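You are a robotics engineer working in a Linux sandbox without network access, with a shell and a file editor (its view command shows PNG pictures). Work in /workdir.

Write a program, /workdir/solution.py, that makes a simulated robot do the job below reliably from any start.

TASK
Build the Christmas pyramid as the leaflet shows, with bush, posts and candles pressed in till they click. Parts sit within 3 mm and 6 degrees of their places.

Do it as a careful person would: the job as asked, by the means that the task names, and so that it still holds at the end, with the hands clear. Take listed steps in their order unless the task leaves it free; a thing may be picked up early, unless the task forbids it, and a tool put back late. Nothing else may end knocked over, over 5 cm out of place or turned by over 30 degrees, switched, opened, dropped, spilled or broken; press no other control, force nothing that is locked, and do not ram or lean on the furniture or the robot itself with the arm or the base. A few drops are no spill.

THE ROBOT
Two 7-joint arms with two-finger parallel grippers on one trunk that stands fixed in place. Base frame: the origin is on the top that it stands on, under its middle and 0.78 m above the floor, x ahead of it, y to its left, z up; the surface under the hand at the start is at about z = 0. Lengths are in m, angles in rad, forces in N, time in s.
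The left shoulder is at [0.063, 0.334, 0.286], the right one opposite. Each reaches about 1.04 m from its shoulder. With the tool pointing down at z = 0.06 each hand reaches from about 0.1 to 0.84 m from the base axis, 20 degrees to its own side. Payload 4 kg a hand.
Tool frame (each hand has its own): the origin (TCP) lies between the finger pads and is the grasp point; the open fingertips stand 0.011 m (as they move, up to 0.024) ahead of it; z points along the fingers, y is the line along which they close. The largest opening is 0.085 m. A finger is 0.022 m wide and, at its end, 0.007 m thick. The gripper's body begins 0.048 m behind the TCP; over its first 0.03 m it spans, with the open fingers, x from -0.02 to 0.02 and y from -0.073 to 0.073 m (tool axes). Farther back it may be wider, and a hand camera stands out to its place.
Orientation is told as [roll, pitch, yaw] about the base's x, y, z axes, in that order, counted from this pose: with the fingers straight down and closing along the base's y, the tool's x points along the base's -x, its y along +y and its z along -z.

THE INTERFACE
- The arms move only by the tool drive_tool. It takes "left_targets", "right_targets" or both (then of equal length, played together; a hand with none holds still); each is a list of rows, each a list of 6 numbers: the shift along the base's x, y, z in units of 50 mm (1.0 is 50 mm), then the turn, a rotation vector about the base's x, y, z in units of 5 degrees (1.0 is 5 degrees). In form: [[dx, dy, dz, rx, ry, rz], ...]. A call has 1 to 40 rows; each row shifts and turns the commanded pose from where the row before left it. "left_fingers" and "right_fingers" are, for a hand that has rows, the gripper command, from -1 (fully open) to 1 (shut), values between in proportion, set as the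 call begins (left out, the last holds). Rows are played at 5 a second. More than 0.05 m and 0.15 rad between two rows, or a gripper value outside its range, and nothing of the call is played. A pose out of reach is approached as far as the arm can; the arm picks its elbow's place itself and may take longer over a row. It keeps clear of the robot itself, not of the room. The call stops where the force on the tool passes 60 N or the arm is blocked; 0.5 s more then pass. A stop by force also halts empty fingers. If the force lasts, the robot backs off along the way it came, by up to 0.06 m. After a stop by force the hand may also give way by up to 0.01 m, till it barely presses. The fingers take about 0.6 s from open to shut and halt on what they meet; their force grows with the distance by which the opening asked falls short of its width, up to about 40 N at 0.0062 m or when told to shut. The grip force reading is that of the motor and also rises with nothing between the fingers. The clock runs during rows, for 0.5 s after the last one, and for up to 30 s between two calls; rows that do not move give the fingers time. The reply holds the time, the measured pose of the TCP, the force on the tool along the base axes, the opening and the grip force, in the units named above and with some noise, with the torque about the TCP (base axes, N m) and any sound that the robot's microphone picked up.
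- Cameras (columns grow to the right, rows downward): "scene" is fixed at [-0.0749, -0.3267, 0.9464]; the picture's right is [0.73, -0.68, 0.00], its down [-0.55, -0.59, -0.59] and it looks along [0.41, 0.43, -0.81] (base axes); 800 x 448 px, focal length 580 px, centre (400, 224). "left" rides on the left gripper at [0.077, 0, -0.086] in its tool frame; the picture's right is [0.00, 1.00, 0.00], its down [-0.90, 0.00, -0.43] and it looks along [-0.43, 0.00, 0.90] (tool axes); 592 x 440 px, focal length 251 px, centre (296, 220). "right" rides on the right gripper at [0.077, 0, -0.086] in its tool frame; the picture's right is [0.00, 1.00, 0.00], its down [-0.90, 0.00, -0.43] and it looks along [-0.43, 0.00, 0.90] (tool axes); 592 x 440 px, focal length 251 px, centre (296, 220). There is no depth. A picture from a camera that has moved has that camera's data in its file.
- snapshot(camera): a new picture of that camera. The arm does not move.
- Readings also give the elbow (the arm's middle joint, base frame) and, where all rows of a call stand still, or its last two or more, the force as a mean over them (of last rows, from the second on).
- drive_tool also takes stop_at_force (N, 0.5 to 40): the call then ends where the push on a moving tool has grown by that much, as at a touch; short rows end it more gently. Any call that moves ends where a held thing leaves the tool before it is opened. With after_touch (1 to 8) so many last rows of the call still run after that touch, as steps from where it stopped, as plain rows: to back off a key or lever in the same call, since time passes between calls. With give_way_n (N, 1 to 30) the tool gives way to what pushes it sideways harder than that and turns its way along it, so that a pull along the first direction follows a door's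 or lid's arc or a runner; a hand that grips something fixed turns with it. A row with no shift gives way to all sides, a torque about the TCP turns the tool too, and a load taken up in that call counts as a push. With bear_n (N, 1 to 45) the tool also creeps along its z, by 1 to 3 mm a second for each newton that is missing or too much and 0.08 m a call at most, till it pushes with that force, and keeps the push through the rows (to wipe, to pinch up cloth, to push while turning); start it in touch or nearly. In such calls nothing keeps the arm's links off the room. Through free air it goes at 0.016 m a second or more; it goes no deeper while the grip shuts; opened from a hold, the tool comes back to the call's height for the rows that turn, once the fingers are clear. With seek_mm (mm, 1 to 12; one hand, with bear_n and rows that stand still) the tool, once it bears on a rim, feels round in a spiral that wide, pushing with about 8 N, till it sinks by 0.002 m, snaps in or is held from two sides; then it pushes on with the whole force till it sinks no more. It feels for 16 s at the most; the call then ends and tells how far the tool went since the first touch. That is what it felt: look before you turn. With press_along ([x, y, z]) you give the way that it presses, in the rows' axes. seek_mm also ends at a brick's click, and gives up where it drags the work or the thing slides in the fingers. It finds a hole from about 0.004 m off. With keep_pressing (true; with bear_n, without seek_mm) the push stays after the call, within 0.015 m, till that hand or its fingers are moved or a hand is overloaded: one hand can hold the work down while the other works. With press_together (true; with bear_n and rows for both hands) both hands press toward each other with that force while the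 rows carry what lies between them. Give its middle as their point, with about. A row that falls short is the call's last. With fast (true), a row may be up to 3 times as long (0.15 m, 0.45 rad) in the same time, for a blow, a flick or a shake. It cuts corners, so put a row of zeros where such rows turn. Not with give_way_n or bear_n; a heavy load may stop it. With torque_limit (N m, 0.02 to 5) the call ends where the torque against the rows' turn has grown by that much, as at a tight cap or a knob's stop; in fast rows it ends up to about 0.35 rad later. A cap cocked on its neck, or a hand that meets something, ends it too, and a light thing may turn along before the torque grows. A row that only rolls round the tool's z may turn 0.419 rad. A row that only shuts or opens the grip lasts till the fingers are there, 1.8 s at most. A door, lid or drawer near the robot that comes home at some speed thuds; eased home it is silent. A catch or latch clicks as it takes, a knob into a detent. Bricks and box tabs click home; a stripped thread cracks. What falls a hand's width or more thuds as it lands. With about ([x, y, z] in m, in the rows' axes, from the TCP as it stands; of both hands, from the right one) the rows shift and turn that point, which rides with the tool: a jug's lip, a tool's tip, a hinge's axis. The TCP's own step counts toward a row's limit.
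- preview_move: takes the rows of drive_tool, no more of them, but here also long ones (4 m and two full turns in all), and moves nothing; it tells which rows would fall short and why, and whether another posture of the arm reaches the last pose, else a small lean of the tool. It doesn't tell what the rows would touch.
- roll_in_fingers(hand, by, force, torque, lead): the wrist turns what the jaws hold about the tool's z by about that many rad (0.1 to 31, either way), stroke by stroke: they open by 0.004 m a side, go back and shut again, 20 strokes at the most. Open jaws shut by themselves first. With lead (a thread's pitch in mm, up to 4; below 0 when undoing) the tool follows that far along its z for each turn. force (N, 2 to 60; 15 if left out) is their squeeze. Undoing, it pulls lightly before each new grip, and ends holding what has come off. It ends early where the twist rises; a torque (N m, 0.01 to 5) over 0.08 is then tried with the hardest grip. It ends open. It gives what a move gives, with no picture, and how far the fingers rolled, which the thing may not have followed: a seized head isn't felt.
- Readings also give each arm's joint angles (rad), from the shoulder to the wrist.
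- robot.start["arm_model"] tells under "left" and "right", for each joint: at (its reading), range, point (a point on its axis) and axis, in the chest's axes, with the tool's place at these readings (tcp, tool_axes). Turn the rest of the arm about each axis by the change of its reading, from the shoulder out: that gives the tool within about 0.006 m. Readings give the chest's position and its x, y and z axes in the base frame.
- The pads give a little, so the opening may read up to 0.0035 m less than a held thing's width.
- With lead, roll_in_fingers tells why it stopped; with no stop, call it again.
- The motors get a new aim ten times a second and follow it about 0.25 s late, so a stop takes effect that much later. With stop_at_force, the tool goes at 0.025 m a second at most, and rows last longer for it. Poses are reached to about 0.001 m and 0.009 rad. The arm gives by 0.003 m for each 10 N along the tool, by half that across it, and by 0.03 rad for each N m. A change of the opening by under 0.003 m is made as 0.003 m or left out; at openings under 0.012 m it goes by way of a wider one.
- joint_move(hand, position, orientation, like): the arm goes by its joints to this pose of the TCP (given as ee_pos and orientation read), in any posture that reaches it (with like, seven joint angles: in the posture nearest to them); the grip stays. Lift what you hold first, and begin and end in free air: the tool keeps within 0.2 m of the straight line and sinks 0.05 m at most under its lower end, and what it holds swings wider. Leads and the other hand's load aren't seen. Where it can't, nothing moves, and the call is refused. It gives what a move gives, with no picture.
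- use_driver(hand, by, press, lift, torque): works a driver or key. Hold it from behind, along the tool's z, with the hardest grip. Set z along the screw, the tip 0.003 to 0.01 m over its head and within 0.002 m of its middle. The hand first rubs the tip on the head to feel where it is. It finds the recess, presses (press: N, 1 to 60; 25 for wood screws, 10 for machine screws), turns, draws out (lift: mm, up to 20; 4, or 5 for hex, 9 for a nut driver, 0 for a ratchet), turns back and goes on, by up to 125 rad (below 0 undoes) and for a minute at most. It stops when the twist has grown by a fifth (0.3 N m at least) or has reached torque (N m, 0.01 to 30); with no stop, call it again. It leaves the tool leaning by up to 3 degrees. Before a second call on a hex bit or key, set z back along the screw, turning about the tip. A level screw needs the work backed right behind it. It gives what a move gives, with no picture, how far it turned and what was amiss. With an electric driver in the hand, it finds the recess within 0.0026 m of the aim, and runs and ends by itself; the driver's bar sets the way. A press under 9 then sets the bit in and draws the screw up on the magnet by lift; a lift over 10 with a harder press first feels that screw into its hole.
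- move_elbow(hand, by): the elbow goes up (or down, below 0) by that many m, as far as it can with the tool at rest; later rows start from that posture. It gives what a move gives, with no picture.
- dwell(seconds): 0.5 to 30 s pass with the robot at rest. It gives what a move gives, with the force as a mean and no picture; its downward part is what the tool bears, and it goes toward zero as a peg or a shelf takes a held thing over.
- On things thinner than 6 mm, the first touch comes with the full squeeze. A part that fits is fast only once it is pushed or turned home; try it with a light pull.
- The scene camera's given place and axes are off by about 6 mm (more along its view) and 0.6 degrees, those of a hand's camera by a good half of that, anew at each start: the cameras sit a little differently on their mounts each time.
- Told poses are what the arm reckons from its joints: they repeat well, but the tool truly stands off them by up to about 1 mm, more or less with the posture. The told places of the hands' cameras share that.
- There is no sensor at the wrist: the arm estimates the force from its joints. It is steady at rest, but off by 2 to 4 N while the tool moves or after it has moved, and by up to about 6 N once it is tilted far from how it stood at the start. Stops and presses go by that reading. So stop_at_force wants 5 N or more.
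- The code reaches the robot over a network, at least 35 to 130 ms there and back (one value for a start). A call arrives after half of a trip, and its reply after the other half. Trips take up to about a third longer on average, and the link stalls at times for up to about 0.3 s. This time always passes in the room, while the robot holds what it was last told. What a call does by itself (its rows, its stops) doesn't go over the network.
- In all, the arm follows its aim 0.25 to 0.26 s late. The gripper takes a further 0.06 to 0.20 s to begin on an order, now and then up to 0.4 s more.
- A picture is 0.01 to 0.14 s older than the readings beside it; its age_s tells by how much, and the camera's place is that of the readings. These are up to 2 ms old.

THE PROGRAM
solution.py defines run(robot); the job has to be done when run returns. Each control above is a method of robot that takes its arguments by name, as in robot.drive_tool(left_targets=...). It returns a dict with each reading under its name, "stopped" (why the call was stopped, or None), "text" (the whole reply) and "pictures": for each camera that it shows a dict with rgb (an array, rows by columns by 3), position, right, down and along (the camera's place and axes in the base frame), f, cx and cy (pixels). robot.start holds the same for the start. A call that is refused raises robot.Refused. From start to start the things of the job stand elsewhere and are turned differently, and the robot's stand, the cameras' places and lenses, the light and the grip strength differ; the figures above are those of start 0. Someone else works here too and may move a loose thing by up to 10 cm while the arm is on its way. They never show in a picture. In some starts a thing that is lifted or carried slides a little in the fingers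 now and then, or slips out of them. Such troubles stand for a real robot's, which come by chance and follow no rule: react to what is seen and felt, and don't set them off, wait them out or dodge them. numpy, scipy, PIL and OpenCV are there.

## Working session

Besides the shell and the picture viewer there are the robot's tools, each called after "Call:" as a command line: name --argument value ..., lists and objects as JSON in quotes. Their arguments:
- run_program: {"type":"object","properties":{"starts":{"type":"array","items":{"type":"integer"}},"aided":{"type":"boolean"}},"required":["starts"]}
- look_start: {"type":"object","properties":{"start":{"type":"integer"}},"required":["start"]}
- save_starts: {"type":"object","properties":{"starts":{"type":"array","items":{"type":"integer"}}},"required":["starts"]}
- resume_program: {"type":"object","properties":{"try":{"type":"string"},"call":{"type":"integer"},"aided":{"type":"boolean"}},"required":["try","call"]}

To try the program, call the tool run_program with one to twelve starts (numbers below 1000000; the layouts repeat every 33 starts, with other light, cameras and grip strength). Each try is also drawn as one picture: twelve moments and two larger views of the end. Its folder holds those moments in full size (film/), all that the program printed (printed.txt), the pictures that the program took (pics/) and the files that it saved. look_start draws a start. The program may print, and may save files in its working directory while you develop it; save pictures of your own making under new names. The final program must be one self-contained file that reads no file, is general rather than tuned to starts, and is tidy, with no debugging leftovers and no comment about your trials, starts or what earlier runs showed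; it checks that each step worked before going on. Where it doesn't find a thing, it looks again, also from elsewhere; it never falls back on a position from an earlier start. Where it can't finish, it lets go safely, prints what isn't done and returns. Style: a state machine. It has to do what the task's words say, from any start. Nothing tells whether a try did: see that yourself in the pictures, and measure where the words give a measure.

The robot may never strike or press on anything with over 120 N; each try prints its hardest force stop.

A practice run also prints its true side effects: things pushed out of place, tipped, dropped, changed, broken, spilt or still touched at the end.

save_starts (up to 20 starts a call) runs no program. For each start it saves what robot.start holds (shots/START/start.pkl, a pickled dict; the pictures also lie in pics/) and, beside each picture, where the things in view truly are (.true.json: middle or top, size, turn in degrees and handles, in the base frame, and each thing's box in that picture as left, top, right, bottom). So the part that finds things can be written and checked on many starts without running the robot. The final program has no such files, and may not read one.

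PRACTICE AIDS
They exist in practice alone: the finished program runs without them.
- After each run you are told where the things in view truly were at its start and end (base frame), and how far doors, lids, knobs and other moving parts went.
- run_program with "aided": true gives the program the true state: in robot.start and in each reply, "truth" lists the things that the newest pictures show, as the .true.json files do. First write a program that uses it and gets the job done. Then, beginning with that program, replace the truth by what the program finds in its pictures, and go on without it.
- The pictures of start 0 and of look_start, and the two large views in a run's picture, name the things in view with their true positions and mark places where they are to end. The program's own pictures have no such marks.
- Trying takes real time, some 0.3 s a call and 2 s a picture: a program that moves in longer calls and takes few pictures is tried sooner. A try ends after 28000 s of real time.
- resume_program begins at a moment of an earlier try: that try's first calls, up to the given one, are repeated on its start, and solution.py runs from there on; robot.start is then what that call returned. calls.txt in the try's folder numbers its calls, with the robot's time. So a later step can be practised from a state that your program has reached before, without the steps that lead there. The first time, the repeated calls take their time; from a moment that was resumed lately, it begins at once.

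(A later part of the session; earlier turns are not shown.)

```bash
cd /workdir && cat > tab.py <<'E'
import json,glob,collections,pickle,sys
import numpy as np
for s in range(0,33):
    seen={}
    for c in ('scene','left','right'):
        for t in json.load(open(f'shots/{s}/pics/000_{c}.true.json'))['things']:
            seen[(t['name'],tuple(t.get('centre',t.get('top',[]))))]=t
    fy=[c[1] for (n,c) in seen if n=='pyramid foot'][0]
    d=pickle.load(open(f'shots/{s}/start.pkl','rb'))
    o=f"{s} fy={fy} "
    for (n,c),t in seen.items():
        if n in('pyramid foot','steel spindle','turned post','brass bush'):
            if t['tilt']>1: o+='!!!'+n
            continue
        if t['yaw']==-90 and t['tilt']<=3: continue
        if s<20: continue
        o+=f"| {n.split()[1][:4]} {c[0]:.3f},{c[1]-fy:.3f},{c[2]*1000:.0f} y{t['yaw']:.0f} t{t['tilt']} "
    print(o, np.round(d['left_ee_pos'],2),np.round(d['right_ee_pos'],2),np.round(d['pictures']['scene']['position'],1), d['pictures']['left']['f'],d['pictures']['right']['f'], np.round(d['arm_model']['left']['point'][0],3),d['chest position'] if s<3 else '')
E
python3 tab.py
```

```text
0 fy=0.12  [0.49 0.4  0.26] [ 0.45 -0.07  0.35] [-0.1 -0.3  0.9] 250.6 250.6 [ 0.06   0.33  -0.128] [0.0, -0.0001, 0.2858]
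1 fy=-0.08  [0.54 0.07 0.33] [ 0.46 -0.3   0.35] [-0.1 -0.5  1. ] 250.6 250.6 [ 0.06   0.33  -0.128] [0.0002, 0.0, 0.2859]
2 fy=-0.08  [0.45 0.1  0.32] [ 0.46 -0.29  0.29] [-0.1 -0.4  0.9] 250.6 250.6 [ 0.06   0.33  -0.128] [0.0001, -0.0, 0.2859]
3 fy=0.12  [0.44 0.32 0.32] [ 0.46 -0.02  0.25] [-0.  -0.   1.1] 250.6 250.6 [ 0.06   0.33  -0.128] 
4 fy=-0.08  [0.45 0.09 0.3 ] [ 0.47 -0.28  0.3 ] [-0.  -0.9  0.5] 250.6 250.6 [ 0.06   0.33  -0.128] 
5 fy=0.12  [0.47 0.49 0.3 ] [ 0.38 -0.01  0.33] [0.  0.1 1.1] 250.6 250.6 [ 0.06   0.33  -0.128] 
6 fy=-0.08  [0.46 0.07 0.27] [ 0.47 -0.28  0.26] [0.1 0.9 0.4] 250.6 250.6 [ 0.06   0.33  -0.128] 
7 fy=-0.08  [0.54 0.07 0.35] [ 0.5  -0.36  0.32] [-0.2  0.5  0.9] 250.6 250.6 [ 0.06   0.33  -0.128] 
8 fy=0.12  [0.45 0.43 0.34] [ 0.37 -0.03  0.32] [-0.1 -0.3  0.9] 250.6 250.6 [ 0.06   0.33  -0.128] 
9 fy=-0.08  [0.45 0.11 0.28] [ 0.48 -0.26  0.32] [-0.4  1.   0.8] 250.6 250.6 [ 0.06   0.33  -0.128] 
10 fy=0.12  [0.44 0.32 0.3 ] [ 0.45 -0.08  0.34] [ 0. -0.  1.] 250.6 250.6 [ 0.06   0.33  -0.128] 
11 fy=-0.03  [0.44 0.14 0.35] [ 0.48 -0.26  0.34] [ 0.  -0.1  1.1] 250.6 250.6 [ 0.06   0.33  -0.128] 
12 fy=-0.08  [0.45 0.08 0.34] [ 0.48 -0.41  0.29] [-0.5 -1.2  1.1] 250.6 250.6 [ 0.06   0.33  -0.128] 
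13 fy=0.12  [0.51 0.48 0.26] [ 0.54 -0.09  0.26] [-0.1 -0.3  0.9] 250.6 250.6 [ 0.06   0.33  -0.128] 
14 fy=0.12  [0.44 0.32 0.28] [ 0.45 -0.08  0.29] [ 0.  -0.   1.1] 250.6 250.6 [ 0.06   0.33  -0.128] 
15 fy=-0.08  [0.45 0.09 0.29] [ 0.45 -0.3   0.33] [ 0.  -0.2  1.1] 250.6 250.6 [ 0.06   0.33  -0.128] 
16 fy=0.12  [0.41 0.36 0.36] [ 0.38 -0.02  0.28] [0.  0.2 1.1] 250.6 250.6 [ 0.06   0.33  -0.128] 
17 fy=-0.08  [0.46 0.06 0.27] [ 0.36 -0.28  0.33] [-0.  -0.1  1.1] 250.6 250.6 [ 0.06   0.33  -0.128] 
18 fy=-0.08  [0.45 0.08 0.32] [ 0.32 -0.71  0.26] [-0.2  0.5  0.9] 250.6 250.6 [ 0.06   0.33  -0.128] 
19 fy=-0.08  [0.54 0.08 0.35] [ 0.5  -0.4   0.26] [-0.   0.   1.1] 250.6 250.6 [ 0.06   0.33  -0.128] 
20 fy=0.12 | spru 0.377,-0.148,38 y-99 t0 | spru 0.421,-0.171,38 y2 t0 | spru 0.281,-0.304,38 y-8 t0 | beam 0.104,0.117,11 y9 t4 | vane 0.207,0.467,7 y56 t33  [0.41 0.36 0.35] [ 0.38 -0.01  0.35] [0.  0.2 1.1] 250.6 250.6 [ 0.06   0.33  -0.128] 
21 fy=-0.08 | spru 0.421,-0.208,38 y78 t0 | spru 0.267,-0.411,29 y-125 t0 | beam 0.165,-0.085,15 y50 t0 | vane 0.257,0.453,7 y-97 t33 | vane 0.477,0.451,7 y-77 t33  [0.45 0.08 0.29] [ 0.46 -0.29  0.29] [-0.   0.1  1.1] 250.6 250.6 [ 0.06   0.33  -0.128] 
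22 fy=0.02 | turn 0.508,-0.340,23 y95 t10 | spru 0.293,-0.227,38 y-46 t0 | beam 0.207,-0.117,15 y-81 t0 | vane 0.212,0.447,11 y-174 t31 | vane 0.461,0.404,11 y111 t31  [0.47 0.28 0.33] [ 0.43 -0.17  0.36] [ 0.1 -0.1  1.1] 250.6 250.6 [ 0.06   0.33  -0.128] 
23 fy=0.12 | spru 0.380,-0.142,38 y170 t0 | spru 0.247,-0.239,38 y-178 t0 | beam 0.162,0.029,15 y-96 t0 | hub 0.419,0.159,27 y15 t0 | vane 0.346,0.423,7 y73 t33  [0.44 0.44 0.26] [ 0.45 -0.07  0.29] [ 0.1 -0.1  1.1] 250.6 250.6 [ 0.06   0.33  -0.128] 
24 fy=-0.08 | spru 0.273,-0.296,38 y-149 t0 | beam 0.147,-0.082,13 y-119 t9 | hub 0.446,0.191,27 y25 t0 | vane 0.327,0.393,11 y177 t31 | vane 0.131,0.277,7 y-174 t33 | vane 0.268,0.393,11 y174 t31  [0.54 0.05 0.33] [ 0.47 -0.28  0.31] [-0. -0.  1.] 250.6 250.6 [ 0.06   0.33  -0.128] 
25 fy=-0.08 | turn 0.530,-0.350,20 y-92 t7 | spru 0.379,-0.161,38 y100 t0 | spru 0.429,-0.178,38 y76 t0 | spru 0.250,-0.385,38 y126 t0 | beam 0.145,0.046,13 y70 t10 | vane 0.182,0.435,11 y152 t31 | vane 0.189,0.295,18 y-105 t29 | vane 0.320,0.451,8 y-151 t49  [0.46 0.04 0.36] [ 0.47 -0.27  0.3 ] [ 0.  -0.2  1.1] 250.6 250.6 [ 0.06   0.33  -0.128] 
26 fy=0.12 | turn 0.471,-0.344,23 y-171 t0 | spru 0.425,-0.203,38 y-158 t0 | spru 0.224,-0.251,38 y69 t0 | beam 0.158,-0.018,15 y41 t0 | vane 0.240,0.405,11 y-140 t31 | vane 0.418,0.453,12 y111 t87  [0.44 0.44 0.28] [ 0.38 -0.01  0.26] [-0.1  1.   0.6] 250.6 250.6 [ 0.06   0.33  -0.128] 
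27 fy=-0.08 | turn 0.230,-0.336,23 y-124 t0 | spru 0.396,0.153,38 y-72 t0 | spru 0.439,-0.292,38 y-50 t0 | beam 0.142,0.056,13 y115 t9 | vane 0.229,0.437,11 y139 t31 | vane 0.359,0.449,12 y68 t87  [0.54 0.05 0.3 ] [ 0.44 -0.32  0.3 ] [ 0.  -0.2  1.1] 250.6 250.6 [ 0.06   0.33  -0.128] 
28 fy=-0.08 | turn 0.411,-0.338,23 y-95 t0 | spru 0.208,-0.286,38 y10 t0 | beam 0.088,-0.013,6 y-88 t0 | vane 0.156,0.389,10 y159 t9 | vane 0.289,0.452,7 y102 t33  [0.54 0.06 0.32] [ 0.36 -0.28  0.36] [-0.  -0.1  1.1] 250.6 250.6 [ 0.06   0.33  -0.128] 
29 fy=0.12 | spru 0.257,-0.226,38 y155 t0 | beam 0.074,0.019,6 y-85 t0 | hub 0.424,0.218,27 y31 t0 | vane 0.428,0.431,7 y-98 t33 | vane 0.523,0.322,12 y78 t87 | vane 0.214,0.453,7 y110 t33  [0.47 0.45 0.32] [ 0.45 -0.07  0.28] [ 0.1 -0.1  1.1] 250.6 250.6 [ 0.06   0.33  -0.128] 
30 fy=0.12 | turn 0.463,-0.352,23 y-129 t0 | spru 0.407,-0.164,38 y6 t0 | spru 0.296,-0.253,38 y-142 t0 | beam 0.177,-0.025,15 y-108 t0 | hub 0.397,0.162,27 y174 t0 | vane 0.248,0.461,7 y-99 t33 | vane 0.458,0.451,7 y63 t33  [0.43 0.43 0.35] [0.38 0.   0.28] [-0.1  0.1  1.1] 250.6 250.6 [ 0.06   0.33  -0.128] 
31 fy=-0.08 | turn 0.488,-0.354,23 y-81 t0 | spru 0.391,-0.143,38 y64 t0 | spru 0.390,-0.198,38 y21 t0 | spru 0.233,-0.328,38 y31 t0 | beam 0.121,-0.045,6 y-80 t0 | vane 0.203,0.462,7 y-78 t33  [0.45 0.08 0.32] [ 0.47 -0.4   0.3 ] [-0.   0.   1.1] 250.6 250.6 [ 0.06   0.33  -0.128] 
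32 fy=-0.08 | turn 0.256,-0.361,23 y-5 t0 | spru 0.375,-0.199,38 y-37 t0 | spru 0.552,-0.378,11 y126 t97 | beam 0.109,0.049,6 y97 t0 | vane 0.416,0.462,7 y-124 t33  [0.45 0.11 0.28] [ 0.44 -0.32  0.31] [-1.  -1.8  0.6] 250.6 250.6 [ 0.06   0.33  -0.128] 
```

```bash
cd /workdir
mkdir -p dev && cat > dev/base0.py <<'E'
import numpy as np, pickle, time
from scipy.spatial.transform import Rotation as Rot
R0=np.diag([-1.,1.,-1.])
def rpy(r,p,y): return Rot.from_euler('xyz',[r,p,y]).as_matrix()@R0
class B:
    def __init__(s,robot):
        s.r=robot; s.last=robot.start
    def pose(s,h):
        return np.array(s.last[h+'_ee_pos']), rpy(*s.last[h+'_orientation'])
    def drive(s,h,rows,fingers=None,**kw):
        a={h+'_targets':[list(map(float,r)) for r in rows]}
        if fingers is not None: a[h+'_fingers']=fingers
        s.last=s.r.drive_tool(**a,**kw)
        if s.last['stopped']: print('STOP',s.last['stopped'])
        return s.last
    def move(s,h,p,R=None,fingers=None,step=0.04,**kw):
        p0,Ra=s.pose(h)
        d=np.array(p)-p0
        w=np.zeros(3) if R is None else Rot.from_matrix(R@Ra.T).as_rotvec()
        n=int(max(1,np.ceil(np.linalg.norm(d)/step),np.ceil(np.linalg.norm(w)/0.13)))
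        row=np.r_[d/n/0.05,np.degrees(w)/n/5]
        while n>0:
            s.drive(h,[row]*min(n,40),fingers,**kw); n-=40
        return s.last
    def snap(s,c):
        return s.r.snapshot(camera=c)
E
cat dev/base0.py > solution.py; cat >> solution.py <<'E'
def run(robot):
    b=B(robot)
    fy=0.12
    r=b.move('left',[0.40,0.55,0.30],rpy(0,0,0))
    print(r['text'],list(r.keys()),r['pictures'].keys())
    R=rpy(0,-0.45,0)
    for y in (0.0,0.10,0.20):
        for x,z in ((0.56,0.24),(0.53,0.19)):
            r=b.move('right',[x,y,z+(0.02 if y<0.05 else 0)],R)
            print(r['right_ee_pos'],r['right_orientation'],r['t'])
            q=b.snap('right')
    print(q['text'])
    b.move('right',[0.45,0.1,0.3],rpy(0,0,0))
    b.move('right',[0.35,-0.4,0.35],rpy(0,0,0))
    b.snap('scene')
E
```

```text
(no output)
```

Call:
run_program --starts '[0]' --aided true

```text
start 0: the program ran to its end; ended at 19 s after 16 calls; force stops 0; side effects: none; picture: runs/003_start0/film.png
truly, at the start (base frame, m): pyramid foot middle [0.36, 0.12, 0.025], turned -90.0 degrees; steel spindle middle [0.47, -0.13, 0.097], turned -90.0 degrees; white turntable middle [0.497, -0.24, 0.023], turned -69.0 degrees; turned spruce middle [0.402, -0.032, 0.038], turned -90.0 degrees; turned spruce middle [0.425, -0.076, 0.038], turned 155.0 degrees; turned spruce middle [0.188, -0.123, 0.038], turned 102.0 degrees; cross beam middle [0.126, 0.129, 0.011], turned -68.0 degrees; red hub middle [0.455, 0.27, 0.027], turned -90.0 degrees; wooden vane middle [0.185, 0.574, 0.007], turned -102.0 degrees; wooden vane middle [0.173, 0.445, 0.012], turned -80.0 degrees; wooden vane middle [0.253, 0.35, 0.022], turned -90.0 degrees; wooden vane middle [0.521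, 0.521, 0.007], turned -117.0 degrees; wooden vane middle [0.413, 0.416, 0.022], turned -90.0 degrees; wooden vane middle [0.413, 0.35, 0.022], turned -90.0 degrees; brass bush middle [0.306, 0.279, 0.021], turned -42.0 degrees; turned post middle [0.47, -0.01, 0.083], turned -90.0 degrees
truly, at the end (base frame, m): pyramid foot middle [0.36, 0.12, 0.025], turned -90.0 degrees; steel spindle middle [0.47, -0.13, 0.097], turned -90.0 degrees; white turntable middle [0.497, -0.24, 0.023], turned -69.0 degrees; turned spruce middle [0.402, -0.032, 0.038], turned -90.0 degrees; turned spruce middle [0.425, -0.076, 0.038], turned 155.0 degrees; turned spruce middle [0.188, -0.123, 0.038], turned 102.0 degrees; cross beam middle [0.126, 0.129, 0.011], turned -68.0 degrees; red hub middle [0.455, 0.27, 0.027], turned -90.0 degrees; wooden vane middle [0.185, 0.574, 0.007], turned -102.0 degrees; wooden vane middle [0.173, 0.445, 0.012], turned -80.0 degrees; wooden vane middle [0.253, 0.35, 0.022], turned -90.0 degrees; wooden vane middle [0.521, 0.521, 0.007], turned -117.0 degrees; wooden vane middle [0.413, 0.416, 0.022], turned -90.0 degrees; wooden vane middle [0.413, 0.35, 0.022], turned -90.0 degrees; brass bush middle [0.306, 0.279, 0.021], turned -42.0 degrees; turned post middle [0.47, -0.01, 0.083], turned -90.0 degrees
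t: 2.3
left_ee_pos: [0.401, 0.55, 0.2999]
left_orientation: [0.003, 0.0, 0.0]
left_wrist_force: [2.0, -1.5, 2.8]
left_moment: [0.02, 0.18, -0.09]
left_grip_width: 0.0851
left_finger_force: 0.0
left_joint angles: [0.3, 0.44, 1.293, 1.625, -0.426, 1.401, -2.101]
left_elbow: [0.239, 0.2851, 0.664]
right_ee_pos: [0.4539, -0.0739, 0.3476]
right_orientation: [0.0, 0.0, 0.0]
right_wrist_force: [0.1, -0.1, -0.5]
right_moment: [0.02, 0.02, 0.03]
right_grip_width: 0.0851
right_finger_force: 0.1
right_joint angles: [0.387, 0.4, -0.298, 1.244, 0.115, 1.513, 2.473]
right_elbow: [0.2119, -0.2741, 0.674]
left joints allow a turn about the tool's z of: [5.585, -1.571]
chest position: [0.0, -0.0001, 0.2858]
chest axes: [[1.0, 0.0, 0.0], [0.0, 1.0, 0.0], [0.0, 0.0, 1.0]] ['stopped', 'text', 't', 'left_ee_pos', 'left_orientation', 'left_wrist_force', 'left_moment', 'left_grip_width', 'left_finger_force', 'left_joint angles', 'left_elbow', 'right_ee_pos', 'right_orientation', 'right_wrist_force', 'right_moment', 'right_grip_width', 'right_finger_force', 'right_joint angles', 'right_elbow', "left joints allow a turn about the tool's z of", 'chest position', 'chest axes', 'truth', 'pictures'] dict_keys([])
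[0.5593, 0.0002, 0.261] [-0.002, -0.447, 0.004] 3.7
[0.5303, -0.0001, 0.2088] [0.005, -0.455, -0.007] 4.7
[0.5613, 0.0992, 0.2404] [0.002, -0.449, 0.002] 6.7
[0.5298, 0.1001, 0.1906] [-0.003, -0.452, 0.002] 8.5
[0.5602, 0.1997, 0.2403] [-0.003, -0.452, 0.002] 10.5
[0.5294, 0.2016, 0.188] [0.002, -0.443, -0.002] 12.3
taken
```

```bash
cd /workdir && ls -R runs/003_start0 | head -60; cat runs/003_start0/calls.txt; python3 -c "
import cv2,glob,numpy as np
fs=sorted(glob.glob('runs/003_start0/pics/*right.png'))[-6:]
ims=[cv2.rotate(cv2.imread(f),cv2.ROTATE_180) for f in fs]
cv2.imwrite('v/a.png',np.vstack([np.hstack(ims[4::-2]),np.hstack(ims[5::-2])]))
"
```

```text
runs/003_start0:
calls.txt
film
film.png
pics
printed.txt
solution.py

runs/003_start0/film:
00_0s.png
01_0s.png
02_7s.png
03_7s.png
04_12s.png
05_12s.png
06_19s.png
07_19s.png
08_19s.png
09_19s.png
10_19s.png
11_19s.png

runs/003_start0/pics:
000_left.json
000_left.png
000_right.json
000_right.png
000_scene.json
000_scene.png
003_right.json
003_right.png
005_right.json
005_right.png
008_right.json
008_right.png
010_right.json
010_right.png
012_right.json
012_right.png
015_right.json
015_right.png
019_scene.json
019_scene.png
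1 2.3 s drive_tool
2 3.7 s drive_tool
3 3.8 s snapshot
4 4.7 s drive_tool
5 4.8 s snapshot
6 6.7 s drive_tool
7 6.8 s snapshot
8 8.5 s drive_tool
9 8.6 s snapshot
10 10.5 s drive_tool
11 10.6 s snapshot
12 12.3 s drive_tool
13 12.4 s snapshot
14 13.9 s drive_tool
15 18.8 s drive_tool
16 18.8 s snapshot
```

View /workdir/v/a.png

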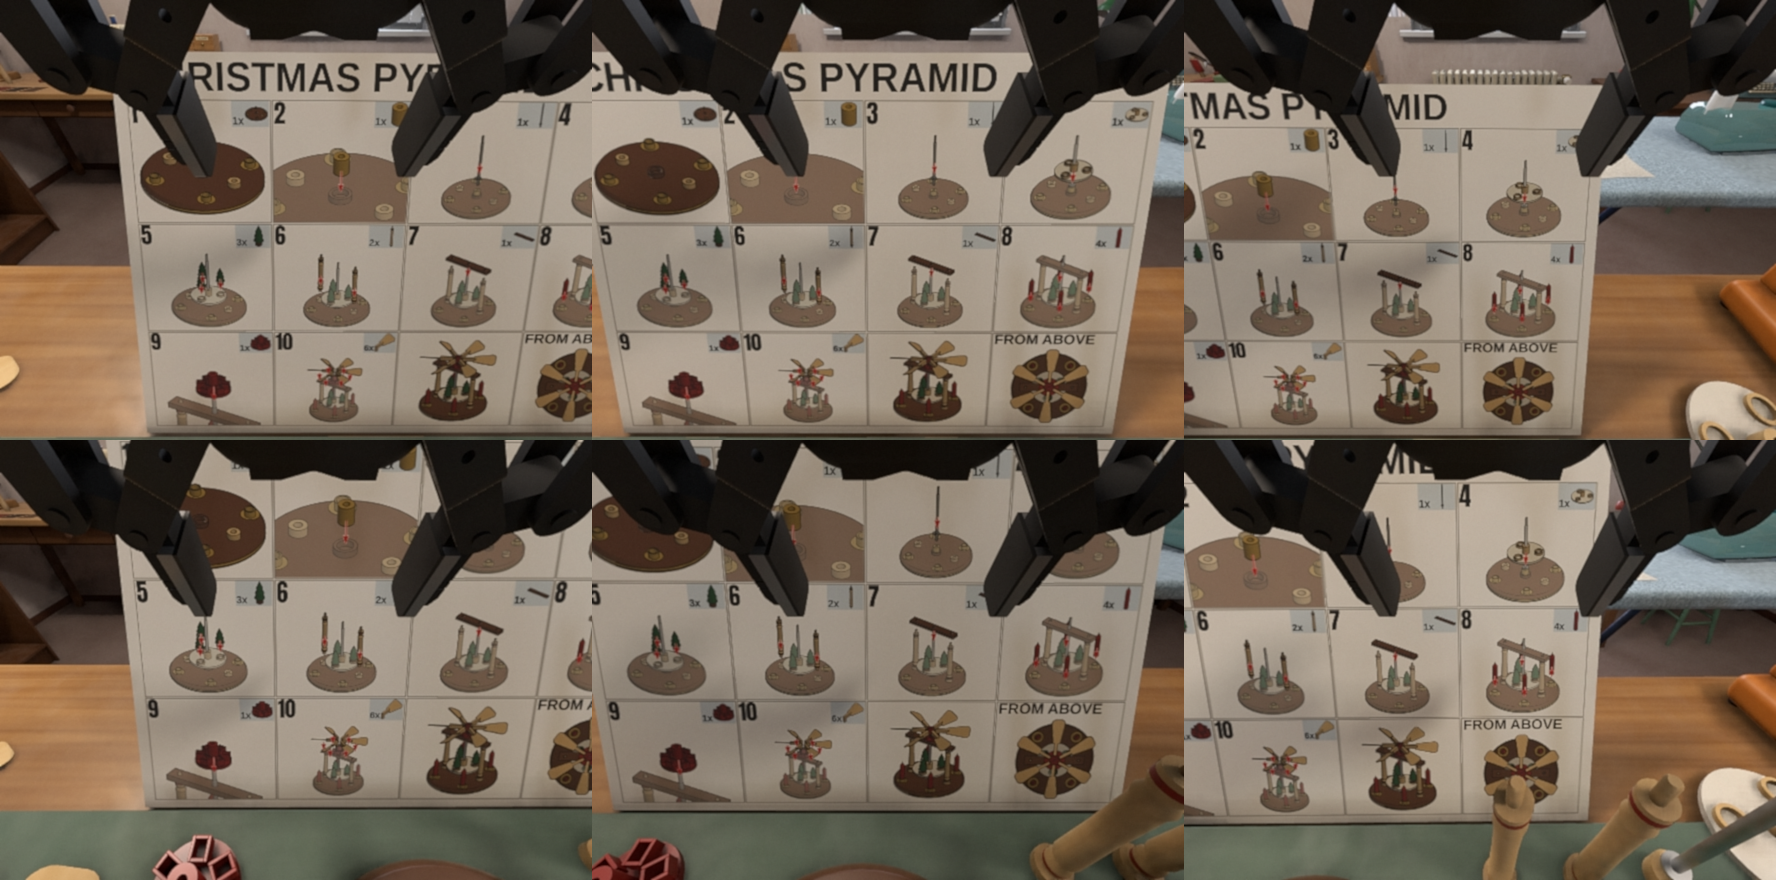

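```bash
cd /workdir
cat dev/base0.py > solution.py; cat >> solution.py <<'E'
def run(robot):
    b=B(robot)
    def look(h,p,yaw=0,pitch=0,via=None):
        R=rpy(0,pitch,yaw)
        if via:
            p0=b.pose(h)[0]
            b.move(h,[p0[0],p0[1],via]); b.move(h,[p[0],p[1],via],R)
        b.move(h,p,R)
        r=b.drive(h,[[0]*6]*2)
        print(h,p,r[h+'_ee_pos'],r[h+'_orientation'],r[h+'_joint angles'],r[h+'_wrist_force'],r['t'])
        b.snap(h)
    # left things
    look('left',[0.47,0.27,0.075],via=0.2)
    look('left',[0.43,0.27,0.075])
    look('left',[0.455,0.34,0.075],1.57,via=0.15)
    look('left',[0.37,0.279,0.06],0,via=0.15)
    look('left',[0.306,0.279,0.05])
    look('left',[0.30,0.35,0.06])
    look('left',[0.39,0.416,0.06],-1.57,via=0.1)
    look('left',[0.39,0.416,0.10],-1.57,-0.5)
    look('left',[0.39,0.416,0.06],1.57,via=0.15)
    look('left',[0.40,0.416,0.06],0,via=0.1)
    look('left',[0.35,0.416,0.055],0)
    look('left',[0.43,0.482,0.05],0,via=0.1)
    look('left',[0.55,0.52,0.05],0,via=0.1)
    look('left',[0.51,0.50,0.05],-1.57,via=0.1)
    look('left',[0.45,0.45,0.3],0,via=0.3)
    # right things
    look('right',[0.40,0.12,0.2],0,via=0.3)
    look('right',[0.41,0.12,0.10],0)
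    look('right',[0.41,0.12,0.06],0)
    look('right',[0.36,0.12,0.06],0)
    look('right',[0.28,0.12,0.06],0)
    look('right',[0.36,0.14,0.08],1.57,via=0.1)
    look('right',[0.36,0.16,0.2],1.57)
    look('right',[0.32,0.12,0.2],3.1)
    look('right',[0.32,0.12,0.08],3.1)
    look('right',[0.14,0.12,0.06],3.1,via=0.1)
    look('right',[0.14,0.12,0.15],3.1)
    look('right',[0.188,-0.123,0.09],1.57,via=0.15)
    look('right',[0.33,-0.11,0.10],0,via=0.15)
    look('right',[0.34,-0.11,0.13],0,-0.6)
    look('right',[0.42,-0.07,0.2],0,-0.9)
    look('right',[0.48,-0.07,0.23],0,-0.9,via=0.24)
    look('right',[0.48,-0.1,0.22],0,0,via=0.24)
    look('right',[0.54,-0.26,0.08],0,0,via=0.24)
    look('right',[0.48,-0.26,0.06],0,0)
    look('right',[0.47,-0.18,0.14],1.57,-0.8,via=0.24)
    look('right',[0.47,-0.18,0.09],1.57,-0.3)
    b.snap('scene')
E
```

```text
(no output)
```

Call:
run_program --starts '[0]' --aided true

```text
start 0: the program ran to its end; ended at 136 s after 147 calls; force stops 0; side effects: none; picture: runs/004_start0/film.png
truly, at the start (base frame, m): pyramid foot middle [0.36, 0.12, 0.025], turned -90.0 degrees; steel spindle middle [0.47, -0.13, 0.097], turned -90.0 degrees; white turntable middle [0.497, -0.24, 0.023], turned -69.0 degrees; turned spruce middle [0.402, -0.032, 0.038], turned -90.0 degrees; turned spruce middle [0.425, -0.076, 0.038], turned 155.0 degrees; turned spruce middle [0.188, -0.123, 0.038], turned 102.0 degrees; cross beam middle [0.126, 0.129, 0.011], turned -68.0 degrees; red hub middle [0.455, 0.27, 0.027], turned -90.0 degrees; wooden vane middle [0.185, 0.574, 0.007], turned -102.0 degrees; wooden vane middle [0.173, 0.445, 0.012], turned -80.0 degrees; wooden vane middle [0.253, 0.35, 0.022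], turned -90.0 degrees; wooden vane middle [0.521, 0.521, 0.007], turned -117.0 degrees; wooden vane middle [0.413, 0.416, 0.022], turned -90.0 degrees; wooden vane middle [0.413, 0.35, 0.022], turned -90.0 degrees; brass bush middle [0.306, 0.279, 0.021], turned -42.0 degrees; turned post middle [0.47, -0.01, 0.083], turned -90.0 degrees
truly, at the end (base frame, m): pyramid foot middle [0.36, 0.12, 0.025], turned -90.0 degrees; steel spindle middle [0.47, -0.13, 0.097], turned -90.0 degrees; white turntable middle [0.497, -0.24, 0.023], turned -69.0 degrees; turned spruce middle [0.402, -0.032, 0.038], turned -90.0 degrees; turned spruce middle [0.425, -0.076, 0.038], turned 155.0 degrees; turned spruce middle [0.188, -0.123, 0.038], turned 102.0 degrees; cross beam middle [0.126, 0.129, 0.011], turned -68.0 degrees; red hub middle [0.455, 0.27, 0.027], turned -90.0 degrees; wooden vane middle [0.185, 0.574, 0.007], turned -102.0 degrees; wooden vane middle [0.173, 0.445, 0.012], turned -80.0 degrees; wooden vane middle [0.253, 0.35, 0.022], turned -90.0 degrees; wooden vane middle [0.521, 0.521, 0.007], turned -117.0 degrees; wooden vane middle [0.413, 0.416, 0.022], turned -90.0 degrees; wooden vane middle [0.413, 0.35, 0.022], turned -90.0 degrees; brass bush middle [0.306, 0.279, 0.021], turned -42.0 degrees; turned post middle [0.47, -0.01, 0.083], turned -90.0 degrees
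, -0.335, 1.061, 0.19, 1.496, 2.138] [0.4, -1.0, -1.2] 80.1
right [0.28, 0.12, 0.06] [0.4085, 0.0906, 0.3002] [0.0, 0.0, 0.0] [0.712, 0.611, -0.335, 1.061, 0.19, 1.496, 2.138] [0.4, -1.0, -1.3] 81.9
right [0.36, 0.14, 0.08] [0.4085, 0.0906, 0.3002] [0.0, 0.0, 0.0] [0.712, 0.611, -0.335, 1.061, 0.19, 1.496, 2.138] [0.5, -1.0, -1.2] 85.1
right [0.36, 0.16, 0.2] [0.4085, 0.0906, 0.3002] [0.0, 0.0, 0.0] [0.712, 0.611, -0.335, 1.061, 0.19, 1.496, 2.138] [0.5, -1.0, -1.3] 86.9
right [0.32, 0.12, 0.2] [0.4085, 0.0906, 0.3002] [0.0, 0.0, 0.0] [0.712, 0.611, -0.335, 1.061, 0.19, 1.496, 2.138] [0.4, -1.0, -1.2] 88.7
right [0.32, 0.12, 0.08] [0.4085, 0.0907, 0.3002] [0.0, 0.0, 0.0] [0.712, 0.611, -0.335, 1.061, 0.19, 1.496, 2.138] [0.4, -1.0, -1.3] 90.4
right [0.14, 0.12, 0.06] [0.4085, 0.0906, 0.3002] [0.0, 0.0, 0.0] [0.712, 0.611, -0.335, 1.061, 0.19, 1.496, 2.138] [0.5, -1.0, -1.2] 93.7
right [0.14, 0.12, 0.15] [0.4085, 0.0907, 0.3002] [0.0, 0.0, 0.0] [0.712, 0.611, -0.335, 1.061, 0.19, 1.496, 2.138] [0.5, -1.0, -1.3] 95.5
right [0.188, -0.123, 0.09] [0.4077, 0.09, 0.3] [0.0, 0.0, 0.0] [0.712, 0.609, -0.335, 1.066, 0.19, 1.494, 2.138] [-0.2, -1.3, -2.0] 98.8
right [0.33, -0.11, 0.1] [0.3305, -0.1098, 0.1] [0.0, 0.002, 0.009] [0.452, 0.445, -0.298, 2.114, 0.222, 0.613, 2.244] [-0.4, -0.4, -0.2] 103.5
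right [0.34, -0.11, 0.13] [0.34, -0.1101, 0.1299] [-0.005, -0.599, -0.002] [1.897, 0.496, 1.044, 2.485, 1.045, 0.08, 1.121] [1.0, -2.8, -1.1] 106.5
right [0.42, -0.07, 0.2] [0.4204, -0.0694, 0.1997] [0.003, -0.904, -0.002] [1.56, 0.403, 0.534, 2.351, 1.632, 0.581, 0.534] [-1.2, -2.2, 0.3] 110.5
right [0.48, -0.07, 0.23] [0.4795, -0.0702, 0.2306] [0.011, -0.898, -0.01] [1.45, 0.367, 0.616, 2.227, 1.564, 0.469, 0.792] [-0.1, -1.1, 2.7] 114.2
right [0.48, -0.1, 0.22] [0.4794, -0.1015, 0.2187] [0.0, 0.005, -0.005] [0.433, 0.482, -0.094, 1.52, 0.045, 1.147, 2.601] [-2.2, -3.1, -1.0] 119.6
right [0.54, -0.26, 0.08] [0.5397, -0.2596, 0.0803] [-0.005, -0.002, 0.002] [0.005, 0.695, -0.22, 1.679, 0.204, 0.791, 2.822] [1.1, -2.3, -1.0] 124.6
right [0.48, -0.26, 0.06] [0.4798, -0.2601, 0.0595] [0.001, -0.003, 0.0] [-0.016, 0.644, -0.257, 1.906, 0.265, 0.62, 2.733] [0.7, -1.7, -2.4] 126.7
right [0.47, -0.18, 0.14] [0.4698, -0.1896, 0.2381] [0.1, -0.709, 1.311] [-0.387, 1.836, -2.749, 1.895, 1.424, 2.047, 3.056] [1.7, -2.4, -0.2] 134.1
right [0.47, -0.18, 0.09] [0.4686, -0.1882, 0.2324] [0.084, -0.693, 1.33] [-0.386, 1.84, -2.735, 1.906, 1.429, 2.051, 3.061] [2.7, -3.1, -0.9] 135.9
```

```bash
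cd /workdir; cut -c1-210 runs/004_start0/printed.txt | head -24
```

```text
left [0.47, 0.27, 0.075] [0.4706, 0.2706, 0.0755] [-0.002, -0.003, -0.002] [0.82, 0.805, 1.065, 1.963, -0.897, 0.941, -2.431] [0.2, -0.3, 1.4] 4.6
left [0.43, 0.27, 0.075] [0.4306, 0.2694, 0.0746] [0.002, 0.005, -0.002] [0.88, 0.754, 1.08, 2.084, -0.895, 0.88, -2.405] [1.4, -0.5, 1.9] 6.7
left [0.455, 0.34, 0.075] [0.4488, 0.3267, 0.1473] [-0.007, 0.002, 1.243] [0.754, 1.478, 2.136, 1.972, -1.243, 2.046, -3.06] [1.3, 0.5, 0.7] 12.3
left [0.37, 0.279, 0.06] [0.3703, 0.2795, 0.06] [0.002, -0.002, 0.0] [1.056, 1.319, 1.763, 2.3, -1.258, 1.541, -1.878] [1.4, -0.7, 2.9] 17.9
left [0.306, 0.279, 0.05] [0.3056, 0.2786, 0.05] [0.0, 0.002, 0.002] [1.112, 1.307, 1.803, 2.501, -1.229, 1.494, -1.735] [-0.1, -2.0, 2.7] 20.0
left [0.3, 0.35, 0.06] [0.2999, 0.3502, 0.0596] [0.0, 0.002, 0.001] [0.84, 1.23, 1.805, 2.524, -1.183, 1.426, -1.449] [1.4, 0.0, 1.3] 22.0
left [0.39, 0.416, 0.06] [0.39, 0.4157, 0.0607] [-0.003, 0.003, -1.569] [0.611, 0.998, 1.422, 2.213, -1.157, 1.129, -0.108] [1.2, -0.3, 3.5] 27.9
left [0.39, 0.416, 0.1] [0.3902, 0.4158, 0.0993] [-0.005, -0.497, -1.569] [0.131, 0.922, 1.213, 2.004, -1.026, 1.538, 0.028] [2.0, 0.2, 0.9] 30.4
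left [0.39, 0.416, 0.06] [0.3899, 0.4163, 0.06] [-0.007, 0.007, 1.572] [0.583, 1.485, 1.881, 2.22, -1.318, 1.772, -3.04] [2.3, -1.7, 1.3] 39.1
left [0.4, 0.416, 0.06] [0.4, 0.4167, 0.06] [0.0, 0.001, -0.002] [0.621, 1.302, 1.7, 2.182, -1.276, 1.522, -1.569] [1.2, -0.7, 3.3] 45.1
left [0.35, 0.416, 0.055] [0.3502, 0.4151, 0.0547] [-0.001, 0.002, -0.002] [0.614, 1.285, 1.726, 2.337, -1.257, 1.484, -1.408] [1.6, 0.0, 1.7] 47.1
left [0.43, 0.482, 0.05] [0.4289, 0.4817, 0.0503] [0.005, -0.002, 0.007] [0.44, 1.325, 1.639, 2.039, -1.323, 1.515, -1.546] [0.7, 0.9, 1.1] 51.3
left [0.55, 0.52, 0.05] [0.55, 0.5196, 0.0505] [0.0, -0.005, -0.002] [0.3, 1.367, 1.578, 1.585, -1.37, 1.574, -1.855] [1.3, 0.2, 3.2] 55.7
left [0.51, 0.5, 0.05] [0.5096, 0.5002, 0.0502] [0.004, 0.0, -1.567] [0.358, 1.227, 1.443, 1.754, -1.253, 1.391, -0.23] [2.2, 0.8, 3.1] 61.9
left [0.45, 0.45, 0.3] [0.4501, 0.4508, 0.3] [-0.004, 0.002, 0.0] [0.585, 0.852, 1.848, 1.613, -0.826, 1.754, -1.939] [1.8, 1.3, 1.5] 70.3
right [0.4, 0.12, 0.2] [0.4085, 0.0906, 0.3002] [0.0, 0.0, 0.0] [0.712, 0.611, -0.335, 1.061, 0.19, 1.496, 2.138] [0.4, -1.0, -1.2] 74.8
right [0.41, 0.12, 0.1] [0.4085, 0.0906, 0.3002] [0.0, 0.0, 0.0] [0.712, 0.611, -0.335, 1.061, 0.19, 1.496, 2.138] [0.5, -1.0, -1.2] 76.5
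right [0.41, 0.12, 0.06] [0.4085, 0.0906, 0.3002] [0.0, 0.0, 0.0] [0.712, 0.611, -0.335, 1.061, 0.19, 1.496, 2.138] [0.4, -1.1, -1.3] 78.3
right [0.36, 0.12, 0.06] [0.4085, 0.0906, 0.3002] [0.0, 0.0, 0.0] [0.712, 0.611, -0.335, 1.061, 0.19, 1.496, 2.138] [0.4, -1.0, -1.2] 80.1
right [0.28, 0.12, 0.06] [0.4085, 0.0906, 0.3002] [0.0, 0.0, 0.0] [0.712, 0.611, -0.335, 1.061, 0.19, 1.496, 2.138] [0.4, -1.0, -1.3] 81.9
right [0.36, 0.14, 0.08] [0.4085, 0.0906, 0.3002] [0.0, 0.0, 0.0] [0.712, 0.611, -0.335, 1.061, 0.19, 1.496, 2.138] [0.5, -1.0, -1.2] 85.1
right [0.36, 0.16, 0.2] [0.4085, 0.0906, 0.3002] [0.0, 0.0, 0.0] [0.712, 0.611, -0.335, 1.061, 0.19, 1.496, 2.138] [0.5, -1.0, -1.3] 86.9
right [0.32, 0.12, 0.2] [0.4085, 0.0906, 0.3002] [0.0, 0.0, 0.0] [0.712, 0.611, -0.335, 1.061, 0.19, 1.496, 2.138] [0.4, -1.0, -1.2] 88.7
right [0.32, 0.12, 0.08] [0.4085, 0.0907, 0.3002] [0.0, 0.0, 0.0] [0.712, 0.611, -0.335, 1.061, 0.19, 1.496, 2.138] [0.4, -1.0, -1.3] 90.4
```

View /workdir/runs/004_start0/film.png

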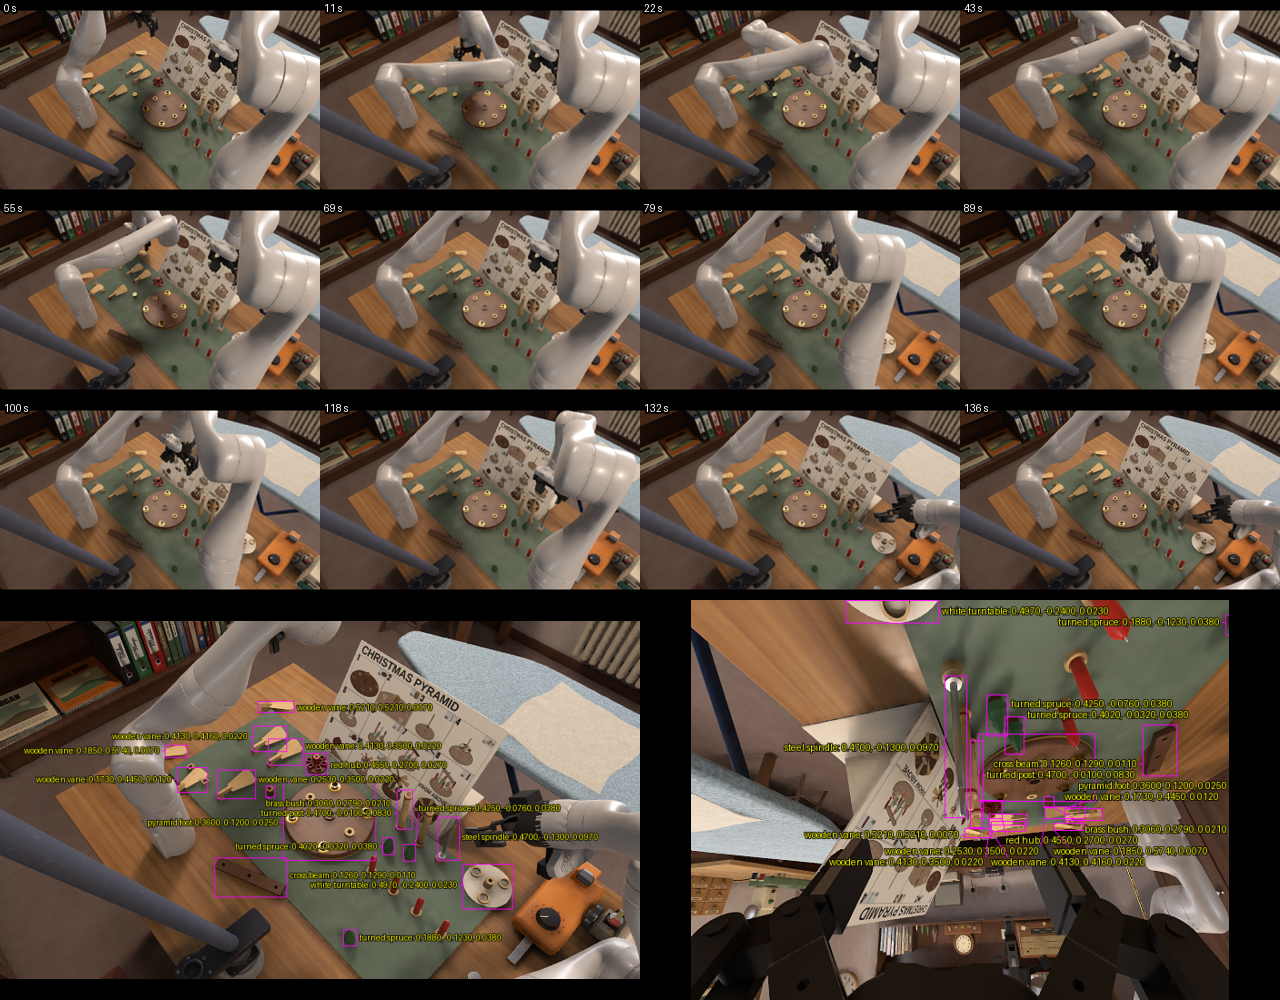

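```bash
cd /workdir && cat > mont.py <<'E'
import cv2,glob,sys,numpy as np
# mont.py out cols scale files...
out,cols,sc=sys.argv[1],int(sys.argv[2]),float(sys.argv[3])
ims=[]
for f in sys.argv[4:]:
    im=cv2.imread(f); im=cv2.resize(im,(int(592*sc),int(440*sc)),interpolation=cv2.INTER_AREA if sc<1 else cv2.INTER_CUBIC)
    cv2.putText(im,f.split('/')[-1][:-4],(3,im.shape[0]-6),0,0.5,(0,255,255),1); ims.append(im)
while len(ims)%cols: ims.append(ims[0]*0)
cv2.imwrite(out,np.vstack([np.hstack(ims[i:i+cols]) for i in range(0,len(ims),cols)]))
E
python3 mont.py v/a.jpg 3 1 $(ls runs/004_start0/pics/*left.png | sed -n 2,10p); python3 mont.py v/b.jpg 3 1 $(ls runs/004_start0/pics/*left.png | sed -n 12,15p) $(ls runs/004_start0/pics/*right.png | sed -n '15,17p;19,20p')
```

```text
(no output)
```

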